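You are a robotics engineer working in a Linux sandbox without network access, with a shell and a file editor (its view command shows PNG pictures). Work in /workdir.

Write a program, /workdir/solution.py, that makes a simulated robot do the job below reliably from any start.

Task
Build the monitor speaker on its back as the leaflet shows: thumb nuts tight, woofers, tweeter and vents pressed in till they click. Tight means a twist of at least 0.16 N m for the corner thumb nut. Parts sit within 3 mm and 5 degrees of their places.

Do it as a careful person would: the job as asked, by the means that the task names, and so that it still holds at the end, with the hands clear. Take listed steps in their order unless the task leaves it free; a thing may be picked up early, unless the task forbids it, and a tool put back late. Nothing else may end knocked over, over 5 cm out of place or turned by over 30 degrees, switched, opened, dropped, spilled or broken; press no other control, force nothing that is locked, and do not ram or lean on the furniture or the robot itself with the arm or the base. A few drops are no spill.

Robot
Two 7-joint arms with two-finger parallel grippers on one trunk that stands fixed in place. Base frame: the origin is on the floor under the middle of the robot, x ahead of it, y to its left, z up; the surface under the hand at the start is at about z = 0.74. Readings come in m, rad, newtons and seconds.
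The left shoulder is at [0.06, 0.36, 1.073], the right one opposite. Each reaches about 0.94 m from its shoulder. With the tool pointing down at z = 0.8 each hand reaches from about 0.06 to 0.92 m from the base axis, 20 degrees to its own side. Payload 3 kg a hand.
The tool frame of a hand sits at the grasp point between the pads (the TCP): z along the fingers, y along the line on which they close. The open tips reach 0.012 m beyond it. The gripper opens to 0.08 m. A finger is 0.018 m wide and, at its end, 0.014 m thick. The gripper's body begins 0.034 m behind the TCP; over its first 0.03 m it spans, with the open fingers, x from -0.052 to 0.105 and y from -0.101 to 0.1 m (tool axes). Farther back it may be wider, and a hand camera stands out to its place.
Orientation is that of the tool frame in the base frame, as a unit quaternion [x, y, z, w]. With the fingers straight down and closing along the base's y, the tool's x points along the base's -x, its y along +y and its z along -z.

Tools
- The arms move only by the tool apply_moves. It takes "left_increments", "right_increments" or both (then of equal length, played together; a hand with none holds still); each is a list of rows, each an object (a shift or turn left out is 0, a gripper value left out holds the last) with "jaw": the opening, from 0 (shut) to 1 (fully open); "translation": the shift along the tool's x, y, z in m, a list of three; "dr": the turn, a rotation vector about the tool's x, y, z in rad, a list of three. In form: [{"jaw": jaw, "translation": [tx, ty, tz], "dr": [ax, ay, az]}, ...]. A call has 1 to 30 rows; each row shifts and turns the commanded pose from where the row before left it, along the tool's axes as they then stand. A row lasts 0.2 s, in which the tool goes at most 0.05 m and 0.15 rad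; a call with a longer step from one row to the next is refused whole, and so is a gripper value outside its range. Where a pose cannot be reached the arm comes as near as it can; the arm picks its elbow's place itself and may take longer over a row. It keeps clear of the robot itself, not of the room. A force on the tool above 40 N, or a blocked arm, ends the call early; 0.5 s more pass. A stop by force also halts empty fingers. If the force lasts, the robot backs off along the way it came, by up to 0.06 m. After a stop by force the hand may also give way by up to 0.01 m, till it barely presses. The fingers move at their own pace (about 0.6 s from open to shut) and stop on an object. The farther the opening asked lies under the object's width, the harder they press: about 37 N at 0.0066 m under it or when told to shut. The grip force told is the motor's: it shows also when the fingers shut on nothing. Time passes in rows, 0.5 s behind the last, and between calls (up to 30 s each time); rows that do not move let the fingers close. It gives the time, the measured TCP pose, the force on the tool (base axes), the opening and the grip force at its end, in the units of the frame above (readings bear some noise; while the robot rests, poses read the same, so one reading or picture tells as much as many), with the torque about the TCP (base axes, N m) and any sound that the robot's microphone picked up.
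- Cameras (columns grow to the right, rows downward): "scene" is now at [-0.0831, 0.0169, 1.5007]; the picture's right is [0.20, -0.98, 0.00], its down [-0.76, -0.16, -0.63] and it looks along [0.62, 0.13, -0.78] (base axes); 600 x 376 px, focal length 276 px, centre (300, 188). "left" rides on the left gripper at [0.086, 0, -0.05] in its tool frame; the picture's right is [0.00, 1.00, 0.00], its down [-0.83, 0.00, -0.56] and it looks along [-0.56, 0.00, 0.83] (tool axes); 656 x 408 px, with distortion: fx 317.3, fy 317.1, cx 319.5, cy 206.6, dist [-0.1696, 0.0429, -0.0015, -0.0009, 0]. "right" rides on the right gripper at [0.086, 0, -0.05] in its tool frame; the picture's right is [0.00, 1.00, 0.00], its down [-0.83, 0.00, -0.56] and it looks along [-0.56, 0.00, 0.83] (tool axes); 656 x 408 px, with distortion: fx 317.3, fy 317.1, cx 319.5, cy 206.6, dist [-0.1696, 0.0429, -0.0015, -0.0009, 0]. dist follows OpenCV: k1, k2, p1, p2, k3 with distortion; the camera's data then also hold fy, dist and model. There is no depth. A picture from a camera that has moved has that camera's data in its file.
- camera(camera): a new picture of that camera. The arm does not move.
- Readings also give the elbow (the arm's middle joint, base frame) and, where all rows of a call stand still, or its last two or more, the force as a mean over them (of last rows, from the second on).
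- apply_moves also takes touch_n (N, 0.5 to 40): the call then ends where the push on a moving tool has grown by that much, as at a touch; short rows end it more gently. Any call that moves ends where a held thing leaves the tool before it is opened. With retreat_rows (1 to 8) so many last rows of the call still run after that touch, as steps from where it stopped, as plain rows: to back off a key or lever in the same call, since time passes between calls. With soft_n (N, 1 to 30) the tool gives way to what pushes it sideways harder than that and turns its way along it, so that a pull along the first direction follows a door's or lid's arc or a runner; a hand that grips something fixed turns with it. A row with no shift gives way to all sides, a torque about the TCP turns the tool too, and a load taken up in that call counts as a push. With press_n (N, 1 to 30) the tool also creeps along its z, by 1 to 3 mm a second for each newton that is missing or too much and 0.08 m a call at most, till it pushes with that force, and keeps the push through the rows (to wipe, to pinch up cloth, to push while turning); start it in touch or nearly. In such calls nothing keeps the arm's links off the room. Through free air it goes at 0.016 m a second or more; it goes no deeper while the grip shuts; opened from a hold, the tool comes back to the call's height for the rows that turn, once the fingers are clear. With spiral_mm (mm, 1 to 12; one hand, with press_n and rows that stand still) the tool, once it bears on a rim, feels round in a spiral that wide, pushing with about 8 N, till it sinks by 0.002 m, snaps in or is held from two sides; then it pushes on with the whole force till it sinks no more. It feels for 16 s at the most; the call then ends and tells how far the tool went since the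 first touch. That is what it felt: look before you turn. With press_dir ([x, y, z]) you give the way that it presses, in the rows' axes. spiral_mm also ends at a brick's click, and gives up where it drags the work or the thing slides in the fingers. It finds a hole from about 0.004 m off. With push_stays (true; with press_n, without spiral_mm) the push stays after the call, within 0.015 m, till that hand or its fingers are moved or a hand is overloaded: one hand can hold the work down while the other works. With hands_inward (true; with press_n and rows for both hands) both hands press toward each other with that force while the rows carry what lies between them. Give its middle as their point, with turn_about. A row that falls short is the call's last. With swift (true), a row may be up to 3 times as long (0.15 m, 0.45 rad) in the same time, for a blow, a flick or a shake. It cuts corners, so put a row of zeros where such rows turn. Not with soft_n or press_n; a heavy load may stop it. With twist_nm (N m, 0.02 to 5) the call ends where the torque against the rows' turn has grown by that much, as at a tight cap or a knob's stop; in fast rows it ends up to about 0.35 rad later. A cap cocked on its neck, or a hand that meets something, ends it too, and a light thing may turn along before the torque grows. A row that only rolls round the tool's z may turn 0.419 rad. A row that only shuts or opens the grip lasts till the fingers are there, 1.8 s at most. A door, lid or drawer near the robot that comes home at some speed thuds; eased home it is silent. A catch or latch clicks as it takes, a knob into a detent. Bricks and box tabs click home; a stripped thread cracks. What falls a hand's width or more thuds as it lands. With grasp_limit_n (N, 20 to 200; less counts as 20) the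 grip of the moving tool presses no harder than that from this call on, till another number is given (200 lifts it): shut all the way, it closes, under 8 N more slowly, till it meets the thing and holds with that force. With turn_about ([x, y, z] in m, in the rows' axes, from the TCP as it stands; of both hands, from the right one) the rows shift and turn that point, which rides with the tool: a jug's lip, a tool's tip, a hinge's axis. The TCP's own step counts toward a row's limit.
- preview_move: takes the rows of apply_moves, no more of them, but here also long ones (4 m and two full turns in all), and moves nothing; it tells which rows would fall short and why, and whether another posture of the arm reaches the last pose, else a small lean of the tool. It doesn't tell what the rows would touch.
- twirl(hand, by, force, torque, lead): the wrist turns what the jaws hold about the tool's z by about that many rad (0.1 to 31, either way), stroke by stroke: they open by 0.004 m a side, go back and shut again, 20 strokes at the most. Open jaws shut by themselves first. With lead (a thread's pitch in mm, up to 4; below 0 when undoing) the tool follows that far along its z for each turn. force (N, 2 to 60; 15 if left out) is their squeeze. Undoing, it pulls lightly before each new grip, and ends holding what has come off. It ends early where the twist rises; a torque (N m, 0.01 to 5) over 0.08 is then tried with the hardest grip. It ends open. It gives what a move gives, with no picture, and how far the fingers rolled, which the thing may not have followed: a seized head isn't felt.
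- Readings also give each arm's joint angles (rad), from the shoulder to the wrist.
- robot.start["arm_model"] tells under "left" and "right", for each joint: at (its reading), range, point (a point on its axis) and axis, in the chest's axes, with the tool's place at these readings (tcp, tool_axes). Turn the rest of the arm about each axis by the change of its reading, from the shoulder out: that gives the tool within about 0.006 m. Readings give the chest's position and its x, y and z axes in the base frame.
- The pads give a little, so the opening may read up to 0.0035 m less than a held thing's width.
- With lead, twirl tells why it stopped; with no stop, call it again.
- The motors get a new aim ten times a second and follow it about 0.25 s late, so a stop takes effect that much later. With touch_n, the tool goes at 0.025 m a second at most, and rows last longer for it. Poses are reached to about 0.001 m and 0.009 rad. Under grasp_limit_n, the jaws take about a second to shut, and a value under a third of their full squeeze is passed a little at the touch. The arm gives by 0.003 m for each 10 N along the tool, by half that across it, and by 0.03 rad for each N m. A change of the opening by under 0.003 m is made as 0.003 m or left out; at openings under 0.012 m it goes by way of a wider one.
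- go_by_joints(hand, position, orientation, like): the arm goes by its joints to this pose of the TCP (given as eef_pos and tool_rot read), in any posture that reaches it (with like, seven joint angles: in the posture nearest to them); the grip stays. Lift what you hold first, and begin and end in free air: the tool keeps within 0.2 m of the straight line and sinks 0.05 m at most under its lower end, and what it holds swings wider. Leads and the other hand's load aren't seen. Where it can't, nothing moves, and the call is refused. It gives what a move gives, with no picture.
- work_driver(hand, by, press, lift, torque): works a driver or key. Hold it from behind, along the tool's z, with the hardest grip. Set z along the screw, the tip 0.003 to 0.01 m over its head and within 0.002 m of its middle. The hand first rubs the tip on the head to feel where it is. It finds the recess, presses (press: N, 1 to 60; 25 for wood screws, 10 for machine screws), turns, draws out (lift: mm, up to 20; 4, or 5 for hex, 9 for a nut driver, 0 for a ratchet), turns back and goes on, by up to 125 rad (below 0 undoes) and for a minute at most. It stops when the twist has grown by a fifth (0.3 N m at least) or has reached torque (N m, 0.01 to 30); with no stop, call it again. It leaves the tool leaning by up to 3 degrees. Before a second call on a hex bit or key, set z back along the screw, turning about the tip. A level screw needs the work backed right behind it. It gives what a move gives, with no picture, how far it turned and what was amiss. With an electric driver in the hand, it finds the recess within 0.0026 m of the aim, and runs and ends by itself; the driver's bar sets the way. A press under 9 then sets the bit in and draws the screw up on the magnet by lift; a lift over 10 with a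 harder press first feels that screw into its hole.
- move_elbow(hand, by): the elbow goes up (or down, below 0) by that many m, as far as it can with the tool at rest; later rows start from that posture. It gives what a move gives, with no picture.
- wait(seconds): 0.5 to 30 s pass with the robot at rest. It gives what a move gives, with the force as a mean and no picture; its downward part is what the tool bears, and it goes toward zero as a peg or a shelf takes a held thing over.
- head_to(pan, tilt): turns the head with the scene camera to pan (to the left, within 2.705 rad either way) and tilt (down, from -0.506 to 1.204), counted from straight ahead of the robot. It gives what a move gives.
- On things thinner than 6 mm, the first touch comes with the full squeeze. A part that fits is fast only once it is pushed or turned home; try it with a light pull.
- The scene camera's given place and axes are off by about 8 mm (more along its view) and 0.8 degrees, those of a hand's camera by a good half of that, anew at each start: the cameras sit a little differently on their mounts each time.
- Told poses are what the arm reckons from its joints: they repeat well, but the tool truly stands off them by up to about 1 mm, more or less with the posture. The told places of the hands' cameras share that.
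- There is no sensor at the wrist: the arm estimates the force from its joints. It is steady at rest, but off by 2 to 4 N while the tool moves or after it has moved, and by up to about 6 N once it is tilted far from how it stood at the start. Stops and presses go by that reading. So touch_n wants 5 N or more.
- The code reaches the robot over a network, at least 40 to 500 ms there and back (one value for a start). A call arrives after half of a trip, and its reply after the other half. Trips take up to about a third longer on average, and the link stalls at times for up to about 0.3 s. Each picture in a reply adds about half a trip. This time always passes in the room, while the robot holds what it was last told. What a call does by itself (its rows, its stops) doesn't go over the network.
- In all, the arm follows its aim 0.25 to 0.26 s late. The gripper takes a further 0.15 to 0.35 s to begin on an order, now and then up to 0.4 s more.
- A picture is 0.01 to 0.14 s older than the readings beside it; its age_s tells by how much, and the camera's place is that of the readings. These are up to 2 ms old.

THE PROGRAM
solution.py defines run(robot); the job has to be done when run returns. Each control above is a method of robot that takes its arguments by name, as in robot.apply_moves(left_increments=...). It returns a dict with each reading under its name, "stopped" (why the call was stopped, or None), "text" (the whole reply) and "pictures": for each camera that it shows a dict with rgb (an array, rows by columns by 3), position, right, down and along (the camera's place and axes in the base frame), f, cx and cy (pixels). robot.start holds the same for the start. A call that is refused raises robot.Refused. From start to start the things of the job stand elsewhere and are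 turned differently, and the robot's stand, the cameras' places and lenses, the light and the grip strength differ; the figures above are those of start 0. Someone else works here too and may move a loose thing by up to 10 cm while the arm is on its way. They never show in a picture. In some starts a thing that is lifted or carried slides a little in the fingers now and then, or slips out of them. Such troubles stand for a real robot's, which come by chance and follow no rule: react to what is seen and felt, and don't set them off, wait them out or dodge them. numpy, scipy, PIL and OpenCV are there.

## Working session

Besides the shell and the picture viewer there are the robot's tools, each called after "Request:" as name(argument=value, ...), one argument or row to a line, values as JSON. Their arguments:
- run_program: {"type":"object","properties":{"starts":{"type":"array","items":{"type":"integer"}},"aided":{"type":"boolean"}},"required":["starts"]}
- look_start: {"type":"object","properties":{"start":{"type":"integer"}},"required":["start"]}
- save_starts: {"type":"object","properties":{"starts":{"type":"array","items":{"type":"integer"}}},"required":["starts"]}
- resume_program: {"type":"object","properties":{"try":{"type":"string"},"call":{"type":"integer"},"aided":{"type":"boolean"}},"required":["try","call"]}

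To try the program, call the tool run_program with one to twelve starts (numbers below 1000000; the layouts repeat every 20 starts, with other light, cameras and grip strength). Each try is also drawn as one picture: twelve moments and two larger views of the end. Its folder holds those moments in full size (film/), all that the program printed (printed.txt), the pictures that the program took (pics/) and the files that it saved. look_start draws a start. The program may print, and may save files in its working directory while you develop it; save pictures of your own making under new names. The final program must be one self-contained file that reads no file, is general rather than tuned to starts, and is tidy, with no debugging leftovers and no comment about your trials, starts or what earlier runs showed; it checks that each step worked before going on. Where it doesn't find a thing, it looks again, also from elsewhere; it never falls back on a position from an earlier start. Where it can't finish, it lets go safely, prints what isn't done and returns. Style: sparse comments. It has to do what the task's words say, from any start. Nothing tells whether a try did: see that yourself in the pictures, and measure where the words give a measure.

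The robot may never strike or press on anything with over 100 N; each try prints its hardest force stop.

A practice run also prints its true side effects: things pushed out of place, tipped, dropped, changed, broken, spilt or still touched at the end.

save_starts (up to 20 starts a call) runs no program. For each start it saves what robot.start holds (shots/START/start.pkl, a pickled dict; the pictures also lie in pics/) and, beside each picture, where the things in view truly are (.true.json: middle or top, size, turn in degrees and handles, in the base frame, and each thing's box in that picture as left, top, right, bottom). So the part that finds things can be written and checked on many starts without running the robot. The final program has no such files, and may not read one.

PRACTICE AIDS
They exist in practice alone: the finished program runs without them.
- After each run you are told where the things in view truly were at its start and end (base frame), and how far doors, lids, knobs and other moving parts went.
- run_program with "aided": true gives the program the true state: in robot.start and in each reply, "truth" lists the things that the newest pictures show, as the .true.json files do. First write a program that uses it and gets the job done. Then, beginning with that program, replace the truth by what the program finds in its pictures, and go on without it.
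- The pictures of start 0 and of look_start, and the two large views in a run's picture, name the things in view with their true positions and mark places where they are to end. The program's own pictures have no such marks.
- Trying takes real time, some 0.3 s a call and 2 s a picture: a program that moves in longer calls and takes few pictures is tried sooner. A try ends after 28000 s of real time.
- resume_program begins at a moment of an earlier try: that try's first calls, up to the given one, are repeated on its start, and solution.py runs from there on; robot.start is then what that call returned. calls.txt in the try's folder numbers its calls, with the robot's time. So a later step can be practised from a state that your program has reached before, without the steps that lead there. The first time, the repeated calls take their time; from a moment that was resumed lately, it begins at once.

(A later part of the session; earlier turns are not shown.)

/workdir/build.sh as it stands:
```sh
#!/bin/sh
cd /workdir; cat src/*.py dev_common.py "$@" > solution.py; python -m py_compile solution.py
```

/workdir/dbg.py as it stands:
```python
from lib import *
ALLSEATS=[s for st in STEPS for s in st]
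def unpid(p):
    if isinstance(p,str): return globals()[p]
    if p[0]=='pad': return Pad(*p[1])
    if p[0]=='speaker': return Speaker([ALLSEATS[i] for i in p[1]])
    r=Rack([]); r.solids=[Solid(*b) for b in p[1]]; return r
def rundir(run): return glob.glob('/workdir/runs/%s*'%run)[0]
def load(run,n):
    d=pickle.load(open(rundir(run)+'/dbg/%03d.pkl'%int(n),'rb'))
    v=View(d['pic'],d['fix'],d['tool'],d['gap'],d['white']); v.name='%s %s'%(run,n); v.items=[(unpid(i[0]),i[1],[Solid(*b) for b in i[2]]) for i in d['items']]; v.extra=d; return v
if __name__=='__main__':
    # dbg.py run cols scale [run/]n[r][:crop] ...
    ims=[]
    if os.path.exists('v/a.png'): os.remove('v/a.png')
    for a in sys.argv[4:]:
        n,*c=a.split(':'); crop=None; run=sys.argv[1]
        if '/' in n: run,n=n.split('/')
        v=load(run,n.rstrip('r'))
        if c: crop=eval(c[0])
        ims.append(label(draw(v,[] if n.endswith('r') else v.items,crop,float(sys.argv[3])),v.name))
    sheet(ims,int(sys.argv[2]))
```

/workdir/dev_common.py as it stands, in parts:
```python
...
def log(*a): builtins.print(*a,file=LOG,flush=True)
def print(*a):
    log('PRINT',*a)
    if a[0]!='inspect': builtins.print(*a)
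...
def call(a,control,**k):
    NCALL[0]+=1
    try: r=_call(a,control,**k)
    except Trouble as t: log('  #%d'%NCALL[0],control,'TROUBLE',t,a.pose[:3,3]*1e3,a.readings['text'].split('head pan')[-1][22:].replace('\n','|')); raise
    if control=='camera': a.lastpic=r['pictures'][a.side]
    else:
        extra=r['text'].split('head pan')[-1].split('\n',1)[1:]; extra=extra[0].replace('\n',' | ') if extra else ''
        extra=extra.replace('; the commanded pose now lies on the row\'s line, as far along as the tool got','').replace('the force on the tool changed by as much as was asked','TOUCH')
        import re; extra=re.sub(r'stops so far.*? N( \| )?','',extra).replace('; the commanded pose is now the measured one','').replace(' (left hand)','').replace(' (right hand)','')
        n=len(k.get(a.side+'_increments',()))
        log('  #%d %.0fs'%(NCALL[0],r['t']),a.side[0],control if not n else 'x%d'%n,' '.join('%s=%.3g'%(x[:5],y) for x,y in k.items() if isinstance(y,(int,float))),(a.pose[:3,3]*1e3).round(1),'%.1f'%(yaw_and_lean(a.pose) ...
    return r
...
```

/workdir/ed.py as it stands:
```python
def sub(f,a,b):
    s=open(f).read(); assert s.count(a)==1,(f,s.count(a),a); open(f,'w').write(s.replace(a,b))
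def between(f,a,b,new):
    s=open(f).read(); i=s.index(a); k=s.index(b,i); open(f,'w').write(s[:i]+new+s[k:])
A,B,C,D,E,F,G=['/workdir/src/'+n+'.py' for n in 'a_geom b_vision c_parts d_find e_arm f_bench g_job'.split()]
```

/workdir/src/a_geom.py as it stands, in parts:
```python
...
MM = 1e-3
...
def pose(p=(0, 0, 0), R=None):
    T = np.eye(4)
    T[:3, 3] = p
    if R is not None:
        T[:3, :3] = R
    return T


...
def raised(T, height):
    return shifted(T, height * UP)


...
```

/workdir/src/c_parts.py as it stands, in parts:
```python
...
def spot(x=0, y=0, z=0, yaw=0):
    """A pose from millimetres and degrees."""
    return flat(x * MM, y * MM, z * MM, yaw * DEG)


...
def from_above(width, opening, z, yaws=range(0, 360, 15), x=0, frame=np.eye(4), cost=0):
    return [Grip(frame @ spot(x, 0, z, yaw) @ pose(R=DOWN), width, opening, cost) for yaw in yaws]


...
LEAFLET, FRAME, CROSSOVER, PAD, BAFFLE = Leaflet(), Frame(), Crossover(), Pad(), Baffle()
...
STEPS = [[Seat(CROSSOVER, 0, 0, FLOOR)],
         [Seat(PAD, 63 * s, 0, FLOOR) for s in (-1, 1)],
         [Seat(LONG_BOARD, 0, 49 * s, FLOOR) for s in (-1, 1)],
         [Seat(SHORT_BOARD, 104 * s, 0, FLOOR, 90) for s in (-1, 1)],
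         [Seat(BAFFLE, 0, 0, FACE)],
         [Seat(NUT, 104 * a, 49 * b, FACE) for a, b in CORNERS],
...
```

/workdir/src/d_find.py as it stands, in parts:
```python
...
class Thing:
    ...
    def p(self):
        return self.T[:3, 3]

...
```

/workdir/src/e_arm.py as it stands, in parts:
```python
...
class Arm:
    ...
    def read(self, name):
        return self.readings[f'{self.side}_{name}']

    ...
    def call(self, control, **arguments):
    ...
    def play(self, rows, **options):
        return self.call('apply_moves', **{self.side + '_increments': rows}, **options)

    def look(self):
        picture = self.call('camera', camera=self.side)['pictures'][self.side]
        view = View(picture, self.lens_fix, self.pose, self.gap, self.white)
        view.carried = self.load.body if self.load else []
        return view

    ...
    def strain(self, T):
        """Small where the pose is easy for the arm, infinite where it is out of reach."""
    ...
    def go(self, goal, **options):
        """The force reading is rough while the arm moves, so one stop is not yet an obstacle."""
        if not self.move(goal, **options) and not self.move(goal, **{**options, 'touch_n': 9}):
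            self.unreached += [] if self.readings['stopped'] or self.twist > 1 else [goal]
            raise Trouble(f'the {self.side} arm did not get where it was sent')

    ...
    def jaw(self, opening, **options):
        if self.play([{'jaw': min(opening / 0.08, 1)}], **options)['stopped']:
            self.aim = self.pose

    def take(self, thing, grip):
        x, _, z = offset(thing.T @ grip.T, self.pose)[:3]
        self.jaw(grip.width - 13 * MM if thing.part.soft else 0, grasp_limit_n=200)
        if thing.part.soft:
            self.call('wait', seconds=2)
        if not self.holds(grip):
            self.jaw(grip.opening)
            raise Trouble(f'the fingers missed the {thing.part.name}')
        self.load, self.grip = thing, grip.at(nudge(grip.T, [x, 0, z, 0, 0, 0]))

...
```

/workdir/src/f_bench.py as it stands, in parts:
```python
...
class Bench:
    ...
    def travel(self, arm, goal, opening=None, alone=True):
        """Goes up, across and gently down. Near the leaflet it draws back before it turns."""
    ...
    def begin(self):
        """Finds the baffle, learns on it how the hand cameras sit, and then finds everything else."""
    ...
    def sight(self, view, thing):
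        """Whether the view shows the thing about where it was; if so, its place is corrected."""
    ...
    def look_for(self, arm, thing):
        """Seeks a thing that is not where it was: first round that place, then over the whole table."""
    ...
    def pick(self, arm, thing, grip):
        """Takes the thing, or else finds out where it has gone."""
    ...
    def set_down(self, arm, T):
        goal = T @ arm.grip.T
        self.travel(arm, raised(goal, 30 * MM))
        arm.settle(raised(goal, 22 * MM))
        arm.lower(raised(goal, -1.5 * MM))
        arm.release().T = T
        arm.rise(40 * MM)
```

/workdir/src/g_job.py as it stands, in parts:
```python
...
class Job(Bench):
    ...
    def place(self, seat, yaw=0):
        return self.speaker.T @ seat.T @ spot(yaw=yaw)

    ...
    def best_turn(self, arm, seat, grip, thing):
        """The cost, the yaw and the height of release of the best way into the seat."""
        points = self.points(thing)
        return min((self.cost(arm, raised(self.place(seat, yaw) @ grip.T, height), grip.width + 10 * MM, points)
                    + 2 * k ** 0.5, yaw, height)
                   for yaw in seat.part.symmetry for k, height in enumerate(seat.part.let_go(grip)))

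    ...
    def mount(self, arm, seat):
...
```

```bash
cd /workdir; cat > cut.sh <<'EOF'
#!/bin/sh
# cut.sh run from to
sed -n "$2,$3p" runs/*$1/log.txt | sed 's/stops so far[^|]*|\?//; s/; the commanded pose.*//; s/(the readings are from after the stop)//; s/  */ /g' | cut -c1-${4:-170}
EOF
chmod +x cut.sh; grep -n "PRINT" runs/027_*/log.txt | grep -v "inspect\|is built\|not found within" | cut -c6-110; ./cut.sh 027_start120 48 80
```

```text
027_start120/log.txt:70:PRINT crossover board: the crossover board slipped out of the fingers
027_start120/log.txt:788:PRINT not done: a crossover board is not fitted; a damping pad is not fitted; a 
027_start122/log.txt:409:PRINT front baffle: the front baffle slipped out of the fingers
027_start123/log.txt:126:PRINT damping pad: the damping pad slipped out of the fingers
027_start123/log.txt:171:PRINT damping pad: the damping pad slipped out of the fingers
027_start123/log.txt:205:PRINT damping pad: it does not sit right
027_start123/log.txt:394:PRINT short side board: it does not sit right
027_start124/log.txt:221:PRINT damping pad: the right arm did not get where it was sent
027_start125/log.txt:143:PRINT damping pad: the damping pad slipped out of the fingers
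 find woofer 2 [([0.719, -0.052], -7), ([0.776, -0.164], 8)]
 find crossover board 1 [([0.41, -0.138], 90)]
 find damping pad 2 [([0.455, 0.349], 136), ([0.418, 0.451], 48)]
 find tweeter 1 [([0.738, 0.262], 0)]
 find bass vent 2 [([0.606, -0.034], 112), ([0.606, -0.17], -42)]
 find thumb nut 4 [([0.429, -0.036], -2), ([0.552, -0.275], 8), ([0.367, 0.045], -5), ([0.451, -0.291], 1)]
====== 40 crossover board [0. 0.]
-- pick left crossover board 
 #41 91s l x1 [456.9 129.8 929.4] 164.8 [-1. -0. -0.] g79.9 0N m0.01 J0.6,0.0 
 #42 92s l move_elbow by=0.3 [456.6 129.6 929.2] 164.8 [-1. -0. -1.] g79.9 0N m-0.01 J0.6,0.0 
 #43 96s l x14 [ 409.4 -137.7 929.1] -90.4 [0. 1. 0.] g44.0 0N m-0.15 J0.6,-0.3 
 #44 97s l move_elbow by=0.3 [ 408.8 -138.3 929.7] -90.6 [-2. 0. 0.] g44.0 0N m0.00 J0.3,-0.1 
 #45 103s l x3 touch=12 [ 409.2 -138.2 809.5] -90.6 [-0. -1. 0.] g44.0 0N m0.00 J0.3,-0.3 
 loc 17 crossover board [ 1.84 -0.88 0. ] [0. 0. 0.18] 0.97 n138
 #47 105s l x1 touch=12 [ 410.5 -139. 784.9] -90.2 [-2. -0. 1.] g44.0 0N m0.09 J0.2,-0.3 
 #48 106s l x1 [ 411.6 -138.9 784.9] -90.2 [-1. -2. -0.] g44.0 0N m0.00 J0.2,-0.3 
 #49 108s l x5 touch=8 [ 411.2 -138.9 764.8] -90.2 [-1. -1. 2.] g44.0 0N m-0.01 J0.2,-0.3 
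 #50 109s l x1 grasp=200 [ 411.3 -138.9 764.9] -90.2 [-1. -1. 2.] g25.5 44N m0.00 J0.2,-0.3 
 #51 110s l x3 [ 411.2 -138.4 794.5] -90.2 [-2. -0. -1.] g25.5 44N m-0.13 J0.2,-0.3 
-- approach left 
 #52 112s l x4 [ 411.1 -138.6 929.1] -90.1 [-1. -2. 0.] g25.3 44N m0.09 J0.3,-0.2 
 #53 apply_moves TROUBLE the crossover board slipped out of the fingers [596.8 145.3 929.6] |heard: thud
PRINT crossover board: the crossover board slipped out of the fingers
-- relay crossover board 
-- survey
 #54 119s l x13 [ 389.4 400.7 1029.8] 0.5 [ 0. -1. -0.] g79.7 0N m-0.07 J-0.1,-0.0 
 #56 122s l x5 [ 579.5 402. 1000.8] 0.2 [-1. -1. 0.] g79.7 0N m0.04 J-0.0,-0.0 
 #58 125s l x6 [580.5 132.5 999.9] 0.2 [-1. -1. 0.] g79.7 0N m-0.02 J0.2,0.1 
 #60 128s l x5 [ 391.6 130.5 1030.4] 0.2 [-1. -2. -2.] g79.7 0N m0.01 J0.2,0.2 
 #62 132s l x11 [ 299.7 599.4 1049.6] 0.2 [ 0. -2. 1.] g79.7 0N m0.03 J-0.5,-0.4 
 #63 133s l move_elbow by=0.3 [ 300.5 599.4 1049.4] 0.3 [-1. -2. -0.] g79.7 0N m-0.04 J-0.3,-0.2 
 #64 135s r x7 [ 390.2 -319.2 1028.3] -0.1 [-1. -1. -0.] g79.9 0N m-0.12 J0.5,0.3 
 #65 137s r move_elbow by=0.3 [ 390.2 -319. 1028.3] -0.1 [-1. -2. -0.] g79.9 0N m-0.14 J0.4,0.2 
```

```bash
cd /workdir; ./cut.sh 027_start122 394 440; echo; ./cut.sh 027_start123 108 128;  ./cut.sh 027_start123 160 206
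```

```text
 #268 592s l x1 [493.6 137. 818.9] 2.9 [ 0. -1. 1.] g16.4 0N m0.15 J-0.2,0.2 
 #269 594s l x5 [493.2 137.2 879.4] 2.9 [-2. -2. -0.] g16.4 0N m-0.20 J-0.3,0.1 
====== 269 front baffle [0. 0.]
-- pick left front baffle 
 #270 598s r x15 [ 297.7 -599.7 1051.1] -0.2 [-1. -1. 0.] g79.9 0N m-0.02 J-0.4,-0.3 
 #271 600s l x2 [494.2 136.9 930.4] 2.9 [-1. -1. 0.] g16.4 0N m-0.13 J-0.3,0.0 
 #272 601s l x4 [344.4 54.3 931.3] -3.6 [-1. -3. -0.] g36.4 0N m0.01 J-0.1,-0.0 
 #273 604s l x2 touch=12 [344.8 54.4 876.4] -3.7 [-2. -2. 2.] g36.4 0N m0.19 J-0.1,0.0 
 loc 55 front baffle [1.32 0.13 0. ] [ 0. 0. -0.15] 1.00 n313
 #275 610s l x3 touch=12 [345.7 55.1 787.4] -3.7 [-2. -0. 0.] g36.4 0N m0.14 J-0.1,0.1 
 #276 612s l x5 touch=8 [345.8 55.1 767. ] -3.7 [-2. -2. -0.] g36.4 0N m0.24 J-0.1,0.1 
 #277 613s l x1 grasp=200 [345.7 55. 767.1] -3.7 [-2. -2. 0.] g25.4 32N m0.21 J-0.1,0.1 
 #278 615s l x3 [345.4 54.8 796.7] -3.7 [ 0. -3. -3.] g25.4 32N m-0.04 J-0.1,0.1 
-- approach left 
 #279 apply_moves TROUBLE the front baffle slipped out of the fingers [346.9 54.8 925.9] ]|stopped in row 3 (left hand): the held thing left the tool
PRINT front baffle: the front baffle slipped out of the fingers
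-- pick left front baffle 
 #280 617s l x1 [346.7 54.9 930.6] -3.7 [-1. -1. -2.] g0.0 23N m-0.07 J-0.1,-0.0 
 #281 619s l x1 [346.6 54.9 930.5] -3.7 [-0. -2. -1.] g36.0 0N m-0.03 J-0.1,-0.0 
 #282 622s l x2 touch=12 [346.5 54.8 875.7] -3.7 [-1. -3. 2.] g36.0 0N m0.30 J-0.1,0.0 
 loc 56 front baffle [-5.45 -1.21 0. ] [ 0. 0. -0.62] 0.32 n100
 loc 56 front baffle [-4.36 12.11 0. ] [ 0. 0. -0.65] 1.00 n314
 #284 628s l x3 touch=12 [343.3 66.9 786.1] -4.2 [-0. -0. 1.] g36.0 0N m0.17 J-0.1,0.1 
 #285 629s l x1 [343.2 66.8 786.2] -4.2 [-0. -0. 1.] g36.0 0N m0.17 J-0.1,0.1 
 #286 631s l x5 touch=8 [342.7 66.4 766. ] -4.2 [ 1. -1. -0.] g36.0 0N m0.23 J-0.0,0.1 
 #287 632s l x1 grasp=200 [342.7 66.5 766.1] -4.2 [ 1. -1. -0.] g25.4 32N m0.20 J-0.0,0.1 
 #288 634s l x3 [342.3 66.8 795.9] -4.4 [-1. -2. -2.] g25.4 32N m-0.04 J-0.1,0.1 
-- approach left 
 #289 635s l x3 [342.5 67.8 929.6] -4.2 [-1. -3. -3.] g25.4 32N m-0.04 J-0.1,-0.0 
 #290 637s l x4 [497.4 59.2 975.1] 2.9 [-1. -1. -0.] g25.4 32N m0.16 J-0.2,0.0 
 held 57 front baffle [ 0.4 1.3 -0.7] [ 0.3 -0.1 -0.2] 0.98 n194
 loc 57 speaker frame [ 0.3 -0.15 -0.88] [ 0. 0. -0.07] 0.56 n204
 loc 57 speaker frame [ 0.34 -0.16 -0.92] [ 0. 0. -0.07] 0.56 n202
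-- aim_at left 
 #292 642s l x2 touch=12 [497.5 58.1 909.8] 2.5 [-1. -3. -1.] g25.4 32N m0.13 J-0.2,0.1 
 held 58 front baffle [-0.6 -0.6 0.7] [-0.1 0. 0. ] 0.96 n187
 loc 58 speaker frame [ 0.11 0.13 -0.71] [0. 0. 0.06] 0.65 n204
 #294 646s l x2 touch=12 [496.9 59. 860.8] 2.5 [-0. -2. -2.] g25.4 32N m0.10 J-0.2,0.1 
 #295 648s l x1 [497.9 58.9 860. ] 2.5 [-1. -2. -2.] g25.4 32N m0.07 J-0.2,0.1 
-- sway_down left 
 #296 653s l x24 touch=7 [497.8 58. 851.1] 2.7 [-0. -2. -1.] g25.4 32N m0.02 J-0.2,0.1 
 -> True [ -0.6 -0.2 108.8] [-0.1 -0.1 0.2]
 #297 655s l x4 touch=7 [498.1 57.5 836.2] 2.6 [-2. -0. -1.] g25.4 32N m0.09 J-0.2,0.1 stopped in row 4: TOUCH
 #298 657s l x1 [497.3 58.4 836.1] 2.6 [-2. -1. -0.] g36.4 0N m0.11 J-0.2,0.1 
 #299 659s l x5 [497.6 58.7 895.5] 2.6 [ 1. -2. -2.] g36.4 0N m0.00 J-0.2,0.1 
-- inspect left front baffle 
 loc 59 front baffle [-0.55 0.15 0.93] [-0.01 -0.03 0.02] 1.00 n251

PRINT inspect crossover board [ 0.5 -0.2 1.2 1.8 -0.9 -0.5] 2.7 0.71 105
====== 68 damping pad [-63. 0.]
-- pick right damping pad 
 #69 131s l x3 [634.3 0. 929.9] -3.0 [1. 1. 1.] g35.5 0N m0.07 J0.2,-0.1 
 #70 135s l x16 [ 301.2 599.9 1050.6] 0.1 [ 2. -3. 1.] g35.5 0N m0.20 J-0.5,-0.3 
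 #71 138s l go_by_joints [ 299.8 600. 1050.2] -0.1 [ 1. -2. 0.] g35.5 0N m0.16 J0.0,-0.0 
 #72 143s r x18 [457.8 179.1 931.8] 67.2 [-0. -1. -1.] g68.0 0N m-0.02 J0.8,-0.6 
 #73 144s r move_elbow by=0.3 [457.3 179.6 931.6] 67.2 [ 0. -0. -0.] g68.0 0N m-0.02 J0.2,-0.1 
 #74 150s r x3 touch=12 [457.3 179.6 805.4] 67.2 [-0. 0. 1.] g68.0 0N m0.02 J0.2,-0.2 
 loc 21 damping pad [-1.2 -1.24 0. ] [ 0. 0. -0.45] 1.00 n72
 #76 152s r x1 touch=12 [456.7 178. 780.5] 67.2 [0. 0. 1.] g68.0 0N m0.03 J0.2,-0.2 
 #77 153s r x1 [455.6 179. 779.6] 66.6 [ 1. -0. 1.] g68.0 0N m-0.08 J0.2,-0.2 
 #78 154s r x1 [454.8 179.1 778.6] 66.6 [ 1. -0. 1.] g68.0 0N m-0.08 J0.2,-0.2 
 #79 155s r x1 [455. 178.9 779.4] 67.2 [ 1. 0. -0.] g68.0 0N m-0.15 J0.1,-0.2 
 #80 156s r x5 touch=8 [455.5 178.2 759.4] 67.2 [ 1. -1. 1.] g68.0 0N m-0.02 J0.1,-0.2 
 #81 157s r x1 grasp=200 [455.6 178.3 760. ] 67.2 [ 1. -1. 2.] g35.5 6N m-0.07 J0.1,-0.2 
 #82 160s r wait secon=2 [455.4 178.1 759.1] 67.2 [ 1. -1. -0.] g35.8 3N m-0.13 J0.1,-0.2 
 #83 apply_moves TROUBLE the damping pad slipped out of the fingers [454.7 178.4 789.1] ]
PRINT damping pad: the damping pad slipped out of the fingers
-- pick right damping pad 
 #84 164s r x4 [455.1 177.9 929.5] 67.2 [ 0. 0. -0.] g34.6 0N m-0.06 J0.2,-0.1 
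 #106 206s r x3 touch=12 [619.1 135.4 804.4] 115.2 [1. 0. 1.] g67.8 0N m0.02 J0.3,-0.3 
 loc 26 damping pad [ 0.85 -1.3 0. ] [ 0. 0. -0.4] 0.99 n71
 #108 207s r x1 touch=12 [619.4 134.1 779.4] 115.2 [ 1. 0. -0.] g67.8 0N m0.00 J0.3,-0.3 
 #109 208s r x1 [620.5 134. 778.5] 114.7 [ 0. 0. -1.] g67.8 0N m-0.06 J0.3,-0.3 
 #110 209s r x1 [620.9 135.3 779.7] 114.7 [ 0. 0. -1.] g67.8 0N m-0.11 J0.3,-0.3 
 #111 210s r x1 [620.4 134.7 778.5] 114.7 [ 0. 0. -1.] g67.8 0N m-0.09 J0.3,-0.3 
 #112 211s r x5 touch=8 [620.1 134.3 759. ] 114.7 [ 1. 0. -1.] g67.8 0N m0.05 J0.2,-0.3 
 #113 212s r x1 grasp=200 [620. 134.4 759.5] 114.7 [-0. -0. 1.] g29.1 14N m0.00 J0.2,-0.3 stopped in row 1: the held thing left the tool
 #114 215s r wait secon=2 [619.6 134. 759.5] 114.7 [ 0. 0. -2.] g35.4 4N m-0.10 J0.2,-0.3 
 #115 216s r x3 [619.9 134.5 764.9] 114.7 [ 1. 0. -3.] g34.4 4N m-0.12 J0.2,-0.3 stopped in row 1: the held thing left the tool
 #116 apply_moves TROUBLE the damping pad slipped out of the fingers [619.5 134.3 789.6] ]
PRINT damping pad: the damping pad slipped out of the fingers
-- pick right damping pad 
 #117 220s r x4 [620.1 133.9 929.6] 114.7 [ 0. -1. -2.] g34.7 0N m-0.12 J0.3,-0.2 
 #118 222s r x1 [620.2 133.9 929.9] 114.7 [ 0. -2. -1.] g67.8 0N m-0.05 J0.3,-0.2 
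 #119 227s r x3 touch=12 [620.5 135. 803.4] 114.7 [-0. -0. 0.] g67.8 0N m0.02 J0.3,-0.3 
 loc 27 damping pad [-0.03 0.12 0. ] [ 0. 0. -0.35] 1.00 n72
 #121 229s r x1 touch=12 [620.2 134.5 778.7] 114.2 [ 0. 0. -1.] g67.8 0N m0.08 J0.3,-0.3 
 #122 230s r x1 [620.2 134.5 778.8] 114.2 [ 0. 0. -1.] g67.8 0N m0.07 J0.3,-0.3 
 #123 230s r x1 [619.1 134.5 778.5] 114.6 [ 1. 0. -1.] g67.8 0N m0.05 J0.3,-0.3 
 #124 231s r x1 [619.6 134.5 778.5] 114.5 [ 1. 0. -1.] g67.8 0N m0.01 J0.3,-0.3 
 #125 233s r x5 touch=8 [620.3 135. 759.4] 114.6 [ 0. 0. -0.] g67.8 0N m0.06 J0.3,-0.3 
 #126 234s r x1 grasp=200 [619.8 134.8 759.9] 114.6 [-0. 0. 1.] g35.4 4N m-0.01 J0.3,-0.3 stopped in row 1: the held thing left the tool
 #127 237s r wait secon=2 [619.8 134.8 759.9] 114.6 [ 0. 1. -1.] g35.4 5N m-0.03 J0.3,-0.3 
 #128 238s r x3 [619.7 134.9 790.1] 114.5 [ 0. 0. -2.] g35.4 5N m-0.11 J0.3,-0.3 
-- approach right 
 #129 239s r x4 [619. 134.1 930.1] 114.6 [ 1. 0. -2.] g35.4 5N m-0.09 J0.3,-0.2 
 #130 241s r x4 [570.6 2.4 929.5] 86.2 [ 1. -0. -2.] g35.4 4N m-0.02 J0.3,-0.1 
 held 28 damping pad [-0. -0.4 0.5] [-0.1 0.2 -0. ] 0.87 n39
 loc 28 speaker frame [ 0.47 0.35 -0.75] [0. 0. 0.06] 0.73 n532
-- aim_at right 
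 #132 247s r x3 touch=12 [570.5 2.6 794.6] 86.2 [ 1. -2. 2.] g35.4 5N m-0.02 J0.2,-0.2 
 held 29 damping pad [ 0.1 -0.3 -0.1] [ 0.1 0.4 -0.1] 0.93 n42
 loc 29 speaker frame [-0.04 -0.29 0.2 ] [ 0. 0. -0.39] 0.51 n132
 loc 29 speaker frame [ 0.03 0.13 -0.26] [0. 0. 0.] 0.53 n139
 #134 250s r x1 touch=12 [569.9 2.9 787.8] 85.7 [ 2. -2. 1.] g35.4 4N m-0.02 J0.2,-0.2 
 #135 251s r x1 [571.1 2.9 787.7] 85.7 [ 1. -1. 1.] g35.4 5N m-0.02 J0.2,-0.2 
 #136 252s r x4 touch=7 [571.7 3.4 775.9] 85.7 [ 1. -1. 1.] g35.4 5N m0.09 J0.2,-0.2 stopped in row 4: TOUCH
 #137 253s r x1 touch=7 [570.6 3.3 775.8] 85.7 [ 2. -2. 4.] g35.5 5N m0.05 J0.2,-0.2 
 #138 254s r x1 [569.9 3.3 773.8] 85.7 [ 1. -1. 0.] g58.6 0N m0.08 J0.2,-0.2 
 #139 256s r x5 [570.2 2.9 833.1] 85.7 [ 1. -0. -2.] g58.6 0N m0.01 J0.2,-0.2 
-- inspect right damping pad 
 loc 30 speaker frame [-0.01 0.25 -0.49] [0. 0. 0.52] 0.66 n304
 loc 30 damping pad [0.05 2.4 2.79] [ 4.77 -0.47 -0.65] 1.00 n72
PRINT inspect damping pad [-0.1 2.4 2.8 4.8 -0.2 -0.7] 5.2 1.0 72
PRINT damping pad: it does not sit right
-- relay damping pad 
```

```bash
cd /workdir; ./cut.sh 027_start123 366 400; echo; ./cut.sh 027_start124 208 226; echo; ./cut.sh 027_start125 130 146
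```

```text
 #258 455s l x7 [738.8 -4. 929.9] -93.4 [ 3. -2. 2.] g5.3 35N m0.11 J0.4,-0.3 
 loc 49 speaker frame [-0.68 -1.09 -0.58] [ 0. 0. -0.02] 0.63 n293
 #260 458s r x12 [ 522.5 -113. 971.4] 26.8 [ 1. -1. -2.] g79.7 0N m-0.11 J0.3,-0.0 
-- watch left 
 loc 50 speaker frame [ 1.28 1.56 -0.94] [ 0. 0. -0.45] 0.65 n411
 held 50 short side board [-0.9 0.1 -1.5] [-0. -0.2 0.1] 0.85 n112
 -> [112.95 113.42] [-104.2 -1.9 127.2] [ 0.1 -0.4 89.8]
 #262 462s l x1 touch=12 [737.2 -5.5 894.9] -93.4 [ 2. -3. 2.] g5.3 35N m0.00 J0.3,-0.3 
 #263 462s l x1 [737.8 -5.6 894.6] -93.4 [ 1. -2. 3.] g5.3 35N m0.05 J0.3,-0.3 
 loc 51 speaker frame [ 0.18 -0.11 -0.15] [ 0. 0. -0.03] 0.69 n240
-- watch left 
 loc 52 speaker frame [ 1.18 1.58 -1.48] [ 0. 0. -0.46] 0.62 n385
 held 52 short side board [ 0.2 0.2 -0.3] [0. 0. 0.1] 0.78 n102
 -> [77.54 77.95] [-103.7 -0.3 91.7] [ 0.1 -0.3 89.7]
 #266 464s l x1 touch=12 [737.4 -6. 890.6] -93.0 [ 1. 0. -0.] g5.3 35N m0.09 J0.3,-0.3 
 #267 464s l x1 [737.7 -5.9 890.6] -93.0 [2. 1. 0.] g5.3 35N m0.05 J0.3,-0.3 
-- sway_down left 
 #268 470s l x24 touch=7 [738. -6.1 881.1] -93.1 [ 2. -1. 2.] g5.3 35N m0.06 J0.3,-0.3 
 -> True [-103.9 -0.2 78.2] [-0.1 -0. 90.1]
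-- watch left 
 loc 53 speaker frame [ 1.24 1.57 -1.45] [ 0. 0. -0.48] 0.61 n348
 held 53 short side board [-0.2 0.1 0.4] [-0. 0.6 0.1] 0.77 n88
 -> [64.34 63.38] [-104.1 -0.7 77.9] [-0.6 0.4 90. ]
 #270 471s l x1 touch=12 [738. -6.1 878.9] -93.2 [2. 0. 1.] g5.3 35N m0.14 J0.3,-0.3 
 #271 473s l x6 touch=8 [738. -6. 850.3] -93.1 [ 2. -2. 2.] g5.3 35N m0.17 J0.3,-0.3 
 #272 474s l x1 [738. -6. 850.3] -93.1 [ 2. -2. 2.] g16.3 0N m0.18 J0.3,-0.3 
 #273 475s l x4 [737.4 -6.3 909.8] -93.2 [ 2. -1. 1.] g16.3 0N m0.16 J0.3,-0.3 
PRINT inspect short side board [ 0.9 0.5 37.5 0. -1.1 0. ] 38.4 0.71 76
PRINT short side board: it does not sit right
-- pick right short side board 
 #275 477s l x1 [737.4 -6.2 928.8] -93.1 [ 3. -2. 1.] g16.3 0N m0.15 J0.3,-0.3 
 #276 481s l x17 [ 300.3 600.3 1049.6] -0.1 [ 3. -0. 2.] g16.3 0N m0.14 J-0.2,-0.1 
 #277 484s r x11 [738.6 -6.3 971.1] 86.8 [ 0. 0. -2.] g24.2 0N m0.03 J0.4,-0.3 
 loc 55 short side board [-0.56 -4.79 0. ] [ 0. -0. -0.32] 0.64 n45
 loc 55 short side board [-1.16 -8.89 0. ] [-0. -0. -0.66] 0.51 n38

 #113 224s l x16 [ 303.6 601.2 1051.4] -0.2 [-0. -0. 0.] g57.6 0N m-0.06 J-0.4,-0.3 
 #114 226s l go_by_joints [ 300.2 600.1 1049.8] -0.2 [-0. 1. 0.] g57.6 0N m0.11 J-0.0,-0.0 
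 #115 232s r x23 [384.4 202. 936.4] 24.6 [-0. 1. 0.] g68.0 0N m-0.06 J0.9,-0.6 
 #116 234s r x1 touch=9 [385.5 201.8 929.2] 25.0 [ 1. 1. -0.] g68.0 0N m0.01 J0.9,-0.6 
 #117 235s r move_elbow by=0.3 [385.4 202.1 929.4] 25.0 [ 0. -0. 0.] g68.0 0N m-0.03 J0.5,-0.3 
 #118 241s r x3 touch=12 [385.9 202.3 804.1] 25.0 [-1. -1. 0.] g68.0 0N m0.08 J0.4,-0.4 
 loc 26 damping pad [-0.1 0.48 0. ] [0. 0. 0.29] 0.96 n69
 #120 243s r x1 touch=12 [385.8 202.5 778.6] 25.0 [1. 1. 1.] g68.0 0N m0.05 J0.4,-0.4 
 #121 244s r x5 touch=8 [386.1 203.1 759.1] 25.0 [-0. -1. 0.] g68.0 0N m0.17 J0.3,-0.4 
 #122 246s r x1 grasp=200 [386.3 203.2 759.5] 25.4 [-0. -0. 2.] g29.1 14N m0.04 J0.3,-0.4 stopped in row 1: the held thing left the tool
 #123 249s r wait secon=2 [386.2 202.8 759. ] 25.4 [ 0. 0. -2.] g36.4 4N m0.02 J0.3,-0.4 
 #124 249s r x3 [386.3 202.8 764.1] 25.4 [ 2. -0. -2.] g35.5 5N m-0.14 J0.3,-0.4 stopped in row 1: the held thing left the tool
 #125 250s r x2 touch=9 [386.1 203.1 766.4] 25.4 [ 1. 0. -1.] g35.9 5N m-0.14 J0.3,-0.4 stopped in row 1: the held thing left the tool
PRINT damping pad: the right arm did not get where it was sent
-- set_down right 
 #126 251s r x4 [386.4 202.9 929.3] 25.4 [ 1. 0. -0.] g35.9 4N m-0.09 J0.5,-0.3 
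 #127 253s r x4 [440.9 280.2 929.7] 0.1 [-1. -0. 0.] g35.9 4N m-0.05 J0.3,-0.3 
 #128 259s r x4 touch=12 [440.3 279.8 789.4] 0.1 [ 0. -1. -1.] g35.9 5N m0.04 J0.3,-0.3 
 #129 260s r x1 touch=12 [440.7 279.8 781.2] 0.1 [ 0. -0. -1.] g35.9 4N m0.08 J0.3,-0.3 

-- relay damping pad 
-- pick left damping pad 
 #91 165s l x3 [656.1 119.4 930.6] 3.6 [ 1. -0. 0.] g58.4 0N m0.22 J0.4,-0.2 
 #92 167s l x6 [795.5 342.4 930.5] -41.5 [-1. -0. -1.] g76.2 0N m0.18 J0.4,-0.3 
 #93 174s l x3 touch=12 [794.8 343.2 809.5] -41.5 [0. 1. 2.] g76.2 0N m0.13 J0.3,-0.4 
 loc 25 damping pad [ 0.96 -1.29 0. ] [ 0. 0. -0.04] 0.94 n68
 #95 175s l x1 touch=12 [796.3 341.6 784.3] -41.5 [1. 2. 4.] g76.2 0N m0.18 J0.3,-0.4 
 #96 177s l x5 touch=8 [796.2 341.4 764.3] -41.5 [1. 2. 3.] g76.2 0N m0.34 J0.3,-0.4 
 #97 179s l x1 grasp=200 [796. 341.3 764.3] -41.5 [1. 2. 4.] g38.9 3N m0.34 J0.3,-0.4 stopped in row 1: the held thing left the tool
 #98 181s l wait secon=2 [796. 341.3 764.3] -41.5 [1. 2. 4.] g39.9 4N m0.33 J0.3,-0.4 
 #99 182s l x3 [796. 341.6 794. ] -41.5 [ 2. 2. -1.] g39.9 4N m0.32 J0.3,-0.4 
-- set_down left 
 #100 apply_moves TROUBLE the damping pad slipped out of the fingers [796.4 341.5 896.8] 
PRINT damping pad: the damping pad slipped out of the fingers
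-- relay damping pad 
-- pick left damping pad 
 #101 186s l x1 [795.9 341.6 930.3] -41.5 [1. 1. 2.] g38.9 0N m0.22 J0.4,-0.3 
```

```bash
cd /workdir; python dbg.py 027_start123 2 2 53:180,60,480,300 54r:180,60,480,300
```

```text
(no output)
```

View /workdir/v/a.png

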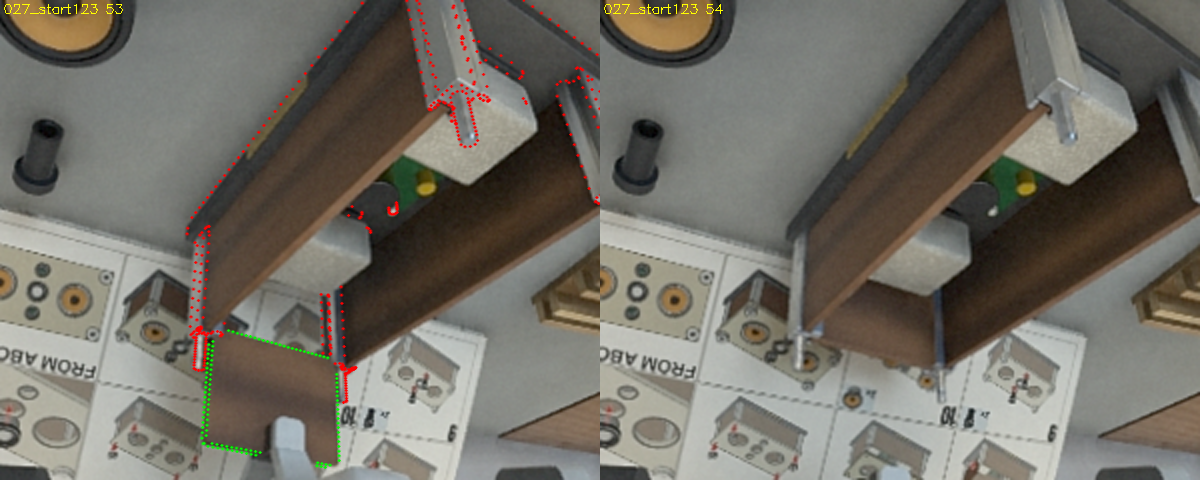

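```bash
cd /workdir; cat > dev_x8.py <<'EOF'
RESUME=('027_start123',68)
def run(robot):
    j=Job(robot); j.begin(); a=j.arms[1]
    pad=min((t for t in j.loose if t.part is PAD),key=lambda t:t.p[0])
    g=min(PAD.grips[:2],key=lambda g:a.strain(pad.T@g.T))
    j.travel(a,raised(pad.T@g.T,.045),g.opening)
    def P(rows,**k):
        r=robot.apply_moves(right_increments=rows,**k); a.readings.update(r)
        if r['stopped']: a.aim=a.pose
        return '%.1f/%.1f%s'%(a.gap*1e3,a.read('finger_force'),'!' if r['stopped'] else '')
    J=lambda *w:[{'jaw':x/80} for x in w]
    Z=lambda z,n:[{'translation':[0,0,z/n]}]*n
    for name,rows,lim in [('35',J(35),200),('39',J(39),200),('grad35',J(50,46,42,38,35),200),('grad39',J(51,47,43,39),200),('shut20',J(0),20),('31',J(31),200),('42',J(42),200)]*4:
        if not j.sight(a.look(),pad): builtins.print('unseen'); j.look_for(a,pad); j.travel(a,raised(pad.T@g.T,.045),g.opening)
        G=pad.T@g.T; a.go(raised(G,.02)); a.go(G,step=.01)
        o=[P(rows,grasp_limit_n=lim),P([{}]*3),P(Z(-.03,3)),P(Z(-.09,2)),P([{}]*3),P(Z(.09,2)),P(Z(.028,3))]
        builtins.print(name,*o); a.aim=a.pose
        a.jaw(g.opening,grasp_limit_n=200); a.go(raised(G,.045))
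EOF
./build.sh dev_x8.py
```

```text
(no output)
```

Request:
resume_program(
  try="027_start123",
  call=68,
)

```text
start 123: the program ran to its end; ended at 506 s after 342 calls; force stops 3, the hardest at 40 N; side effects: none; picture: runs/028_start123/film.png
truly, at the start (base frame, m): speaker frame middle [0.634, -0.001, 0.792], turned -4.0 degrees; crossover board middle [0.412, -0.199, 0.75], turned 103.0 degrees; damping pad middle [0.454, 0.179, 0.755], turned -23.0 degrees; damping pad middle [0.62, 0.136, 0.755], turned 25.0 degrees; long side board middle [0.638, 0.3, 0.783], turned -83.0 degrees; long side board middle [0.683, 0.306, 0.783], turned -83.0 degrees; short side board middle [0.586, 0.352, 0.783], turned -83.0 degrees; short side board middle [0.601, 0.237, 0.783], turned -83.0 degrees; front baffle middle [0.434, -0.014, 0.758], turned -89.0 degrees; corner thumb nut middle [0.431, -0.29, 0.747], turned 92.0 degrees; corner thumb nut middle [0.333, -0.009, 0.747], turned -166.0 degrees; corner thumb nut middle [0.65, -0.342, 0.747], turned -86.0 degrees; corner thumb nut middle [0.333, -0.22, 0.747], turned -8.0 degrees; tweeter middle [0.348, -0.296, 0.752], turned -135.0 degrees; bass vent middle [0.322, -0.114, 0.751], turned 168.0 degrees; bass vent middle [0.707, -0.165, 0.751], turned 179.0 degrees
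truly, at the end (base frame, m): speaker frame middle [0.634, -0.001, 0.792], turned -4.0 degrees; crossover board middle [0.634, 0.0, 0.764], turned 176.0 degrees; damping pad middle [0.477, 0.169, 0.755], turned -22.0 degrees; damping pad middle [0.62, 0.136, 0.755], turned 25.0 degrees; long side board middle [0.638, 0.3, 0.783], turned -83.0 degrees; long side board middle [0.683, 0.306, 0.783], turned -83.0 degrees; short side board middle [0.586, 0.352, 0.783], turned -83.0 degrees; short side board middle [0.601, 0.237, 0.783], turned -83.0 degrees; front baffle middle [0.434, -0.014, 0.758], turned -89.0 degrees; corner thumb nut middle [0.431, -0.29, 0.747], turned 92.0 degrees; corner thumb nut middle [0.333, -0.009, 0.747], turned -166.0 degrees; corner thumb nut middle [0.333, -0.22, 0.747], turned -8.0 degrees; tweeter middle [0.348, -0.296, 0.752], turned -135.0 degrees; bass vent middle [0.322, -0.114, 0.751], turned 168.0 degrees; bass vent middle [0.707, -0.165, 0.751], turned 179.0 degrees; woofer middle [0.461, -0.361, 0.759], turned 149.0 degrees
35 35.0/5.3 35.0/5.4! 35.0/5.2 35.0/4.4 35.0/4.8 35.0/5.2 35.0/4.8
39 31.8/7.6! 39.7/2.5 39.5/2.2 39.5/2.5 39.5/2.2 39.5/2.5 39.5/2.3
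grad35 36.5/3.6! 29.1/13.8! 35.0/0.1 35.0/0.1 35.0/0.1 35.0/0.2 35.0/0.0!
grad39 37.6/3.8 37.6/3.6 37.6/3.5 37.6/3.6 37.6/3.1 37.6/3.5 37.6/3.6
shut20 28.2/16.9 27.4/18.6 27.4/18.7 27.4/18.3 27.4/18.3 27.4/18.4 27.4/18.3
31 27.0/19.4! 26.9/20.5! 32.5/7.6 32.5/7.6 32.5/7.1 32.5/7.2 32.5/6.8
42 41.9/1.3! 41.9/1.4 41.9/1.9 41.9/1.5 41.9/1.9 41.9/1.7 41.9/1.4
35 29.4/14.6! 35.8/4.6 35.8/5.0 35.8/4.4 35.8/4.6 35.8/4.8 35.8/4.1
39 31.7/8.6! 39.5/2.6 39.5/2.7 39.5/2.0 39.5/2.1 39.5/2.1 39.5/2.4
grad35 35.7/4.4 35.7/4.4 35.7/3.8 35.7/4.4 35.7/4.2 35.7/4.8 35.7/4.8
grad39 37.0/4.1! 37.1/3.6 37.1/3.9 37.1/3.6 37.1/3.3 37.1/3.9 37.1/3.6
shut20 28.2/16.6 27.4/18.6 27.4/17.9 27.4/18.1 27.4/18.3 27.4/18.4 27.4/18.0
31 31.5/9.3 32.3/6.0! 32.6/7.0 32.6/7.7 32.6/7.3 32.6/6.4 32.6/6.7
42 42.1/1.8 42.1/1.5 42.1/1.5 42.1/1.5 42.1/1.3 42.1/1.0 42.1/1.6
35 36.3/3.2! 36.3/3.8! 33.9/3.3! 34.9/0.0 34.9/0.0 34.9/0.1 34.9/0.0!
39 37.8/3.7! 37.8/3.0 37.8/3.2 37.8/2.6 37.8/3.9 37.8/3.4 37.8/3.0
grad35 34.2/5.8! 34.2/5.1 34.2/5.6 34.2/5.6 34.2/6.0 34.2/5.9 34.2/5.3
grad39 38.1/3.3 38.1/3.5 38.1/2.9 38.1/3.1 38.1/2.9 38.1/3.0 38.1/3.1
shut20 33.6/8.6 27.5/18.8 27.4/18.4 27.4/18.3 27.4/17.9 27.4/17.8 27.4/17.9
31 31.4/9.2 33.1/6.5! 32.3/7.6 32.3/7.6 32.3/7.9 32.3/7.9 32.2/7.7
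42 40.6/1.9! 40.8/1.5 40.8/2.2 40.8/2.1 40.8/2.0 40.8/2.2 40.8/1.7
35 29.3/13.8! 34.6/0.1 35.8/4.4 35.8/4.6 35.8/4.4 35.8/4.5 35.8/4.1
39 37.9/3.9! 37.8/3.4 37.8/3.3 37.8/3.2 37.8/3.7 37.8/3.1 37.8/3.0
grad35 34.2/5.8! 34.2/5.9 34.2/5.7 34.2/6.0 34.2/5.9 34.2/5.8 34.2/5.4
grad39 37.6/2.5! 37.8/3.3 37.8/3.6 37.8/3.2 37.8/3.3 37.8/3.1 37.8/2.8
shut20 39.7/7.1 30.1/17.5 27.4/18.7 27.4/18.7 27.4/18.1 27.4/18.6 27.4/18.7
31 30.7/9.7! 30.7/9.8 30.7/9.7 30.7/9.8 30.7/9.6 30.7/9.7 30.7/9.8
42 39.4/3.7! 41.9/0.1 42.2/0.1 42.2/0.0 42.2/0.1 42.2/0.1 42.2/0.1!
```

```bash
cd /workdir; cat > /tmp/e9.py <<'EOF'
from ed import *
sub(E,'''        self.jaw(grip.width - 13 * MM if thing.part.soft else 0, grasp_limit_n=200)
        if thing.part.soft:
            self.call('wait', seconds=2)
''','''        self.play([{'jaw': 0}, *[{}] * (5 if thing.part.soft else 0)], grasp_limit_n=20 if thing.part.soft else 200)
''')
EOF
python /tmp/e9.py; cat > dev_x8.py <<'EOF'
RESUME=('027_start123',68)
def run(robot):
    j=Job(robot); j.begin(); a=j.arms[1]
    pad=min((t for t in j.loose if t.part is PAD),key=lambda t:t.p[0]); home=pad.T.copy()
    seat=min(STEPS[1],key=lambda s:j.place(s)[0,3])
    G=from_above(48,68,19,(90,270)),from_above(56,76,19,(0,180)),from_above(56,76,23,(0,180))
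    for k in range(12):
        try:
            gs=G[k%3]; g=min(gs,key=lambda g:j.best_turn(a,seat,g,pad)[0]+a.strain(pad.T@g.T))
            if not j.pick(a,pad,g): continue
            try: j.mount(a,seat)
            except Trouble as t: builtins.print(k,t)
            g=min(G[0],key=lambda g:a.strain(pad.T@g.T))
            if not a.load and not j.pick(a,pad,g): continue
            j.set_down(a,min((home@spot(yaw=y) for y in (0,180)),key=lambda T:a.strain(T@a.grip.T)))
        except Trouble as t: builtins.print(k,'outer',t)
EOF
./build.sh dev_x8.py
```

```text
(no output)
```

Request:
resume_program(
  try="027_start123",
  call=68,
)

```text
start 123: the program ran to its end; ended at 885 s after 412 calls; force stops 0; side effects: none; picture: runs/029_start123/film.png
truly, at the start (base frame, m): speaker frame middle [0.634, -0.001, 0.792], turned -4.0 degrees; crossover board middle [0.412, -0.199, 0.75], turned 103.0 degrees; damping pad middle [0.454, 0.179, 0.755], turned -23.0 degrees; damping pad middle [0.62, 0.136, 0.755], turned 25.0 degrees; long side board middle [0.638, 0.3, 0.783], turned -83.0 degrees; long side board middle [0.683, 0.306, 0.783], turned -83.0 degrees; short side board middle [0.586, 0.352, 0.783], turned -83.0 degrees; short side board middle [0.601, 0.237, 0.783], turned -83.0 degrees; front baffle middle [0.434, -0.014, 0.758], turned -89.0 degrees; corner thumb nut middle [0.431, -0.29, 0.747], turned 92.0 degrees; corner thumb nut middle [0.333, -0.009, 0.747], turned -166.0 degrees; corner thumb nut middle [0.65, -0.342, 0.747], turned -86.0 degrees; corner thumb nut middle [0.333, -0.22, 0.747], turned -8.0 degrees; tweeter middle [0.348, -0.296, 0.752], turned -135.0 degrees; bass vent middle [0.322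, -0.114, 0.751], turned 168.0 degrees; bass vent middle [0.707, -0.165, 0.751], turned 179.0 degrees
truly, at the end (base frame, m): speaker frame middle [0.633, -0.001, 0.792], turned -4.0 degrees; crossover board middle [0.634, 0.0, 0.764], turned 176.0 degrees; damping pad middle [0.457, 0.18, 0.755], turned -23.0 degrees; damping pad middle [0.62, 0.136, 0.755], turned 25.0 degrees; long side board middle [0.641, 0.3, 0.783], turned -81.0 degrees; long side board middle [0.686, 0.307, 0.783], turned -81.0 degrees; short side board middle [0.588, 0.351, 0.783], turned -81.0 degrees; short side board middle [0.608, 0.237, 0.783], turned -81.0 degrees; front baffle middle [0.434, -0.014, 0.758], turned -89.0 degrees; corner thumb nut middle [0.431, -0.29, 0.747], turned 92.0 degrees; corner thumb nut middle [0.333, -0.009, 0.747], turned -166.0 degrees; corner thumb nut middle [0.333, -0.22, 0.747], turned -8.0 degrees; tweeter middle [0.348, -0.296, 0.752], turned -135.0 degrees; bass vent middle [0.322, -0.114, 0.751], turned 168.0 degrees; bass vent middle [0.707, -0.165, 0.751], turned 179.0 degrees; woofer middle [0.461, -0.361, 0.759], turned 149.0 degrees
1 outer the fingers met something on their way to the damping pad
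2 it does not sit right
5 it does not sit right
8 outer the fingers met something on their way to the damping pad
9 it does not sit right
11 it does not sit right
```

```bash
cd /workdir; grep -E "grasp=|held|PRINT insp|touch=7" runs/029_start123/log.txt | sed 's/stops so far.*//; s/  */ /g; s/damping pad//' | awk '/grasp=/{printf "\n%s %s|",$9,$(NF-3); next} /held/{printf " H%s",$0; next} /touch=7/{next} {printf " %s",$0}' | cut -c1-250 | sed 's/ held//g; s/PRINT inspect/I/'; python dbg.py 029_start123 4 1 3:170,120,470,408 4:170,120,470,408 11:170,120,470,408 12:170,120,470,408
```

```text
67.2 g27.4| H 2  [ 0.8 -0.3 -0.1] [0.2 0.8 0. ] 0.85 n34 H 3  [ 0.2 -0.2 0.3] [0.2 0.4 0.2] 1.00 n39 I  [-0. -0.9 0.4 -0.3 0. -0. ] 0.6 1.0 72
86.3 g27.5|
158.1 g31.8| H 7  [-0.6 -0.7 -0.3] [-0.2 1.3 -0.2] 1.00 n38 H 8  [ 0.1 0.9 -0.7] [ 0.1 -3.1 0.4] 1.00 n39 I  [ 1. -0.3 0.2 -0.1 -0.5 0.8] 0.4 1.0 72
-3.0 g32.6| H 12  [3.3 0.9 3.1] [-0.5 1.2 0.9] 0.78 n28 H 13  [-0.4 -0.4 -0. ] [-0.5 0.4 0.2] 0.86 n31 I  [ 2. 0.2 3. -0.1 -6.3 1.6] 5.7 1.0 72
87.7 g27.4|
67.0 g27.5| H 17  [ 1.4 -0.7 -0.2] [-0.1 0.9 -0.2] 0.85 n35 H 18  [-0.2 0.2 0.2] [-0.1 0.5 0.2] 1.00 n40 I  [-0.2 -1.3 0.2 -0.3 -0.4 0.1] 0.5 1.0 72
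86.5 g27.5|
158.1 g32.0| H 22  [-0.3 -0.5 -0.3] [ 0.4 1.1 -0.6] 1.00 n39 H 23  [ 0.5 0.4 -0.9] [ 0.3 -4. 0.1] 0.93 n38 I  [ 0.6 0.4 0.1 0.1 -0.5 -0.1] 0.3 1.0 72
86.1 g27.4|
157.4 g36.5| H 27  [0.4 0.5 5.1] [-0.5 1.1 0.8] 0.82 n28 H 28  [-0.8 0.2 0.3] [-0.5 0.9 0.1] 0.94 n32 I  [-1.4 -0. 2.9 0.1 6.3 1.2] 5.6 1.0 72
88.1 g27.4|
66.8 g28.5| H 32  [ 1. -0.6 0.1] [-0.2 1. -0.3] 0.85 n34 H 33  [-0.4 0. -0.6] [-0.4 0.6 1. ] 1.00 n41 I  [-0.5 0.7 0.4 0.3 -0. 0.1] 0.5 1.0 72
86.7 g27.2|
68.0 g27.2| H 41  [ 1.1 -0.1 0. ] [-0. 1.1 0.1] 0.88 n35 H 42  [ 0.5 -0.1 0.1] [-0.1 0.5 0.1] 1.00 n40 I  [-0.4 -2.7 2.9 -5.4 0. -0. ] 5.5 1.0 72
86.6 g27.7|
157.5 g31.7| H 46  [-0.6 -0.3 -0.2] [-0.1 1.5 -0.1] 1.00 n36 H 47  [-0. -0. -0.5] [ 0.1 -2.6 0. ] 1.00 n40 I  [ 0.2 0.4 0.1 -0.1 -0.3 -0.5] 0.3 1.0 72
85.8 g27.4|
157.7 g31.8| H 51  [ 1.7 0.9 -1.4] [0. 4. 0.2] 0.80 n28 H 52  [-1.2 -0.3 1. ] [ 0. -2.2 0.1] 1.00 n35 I  [-2.2 0.1 2.9 0. 6.4 0.1] 5.6 1.0 72
86.6 g27.8|
```

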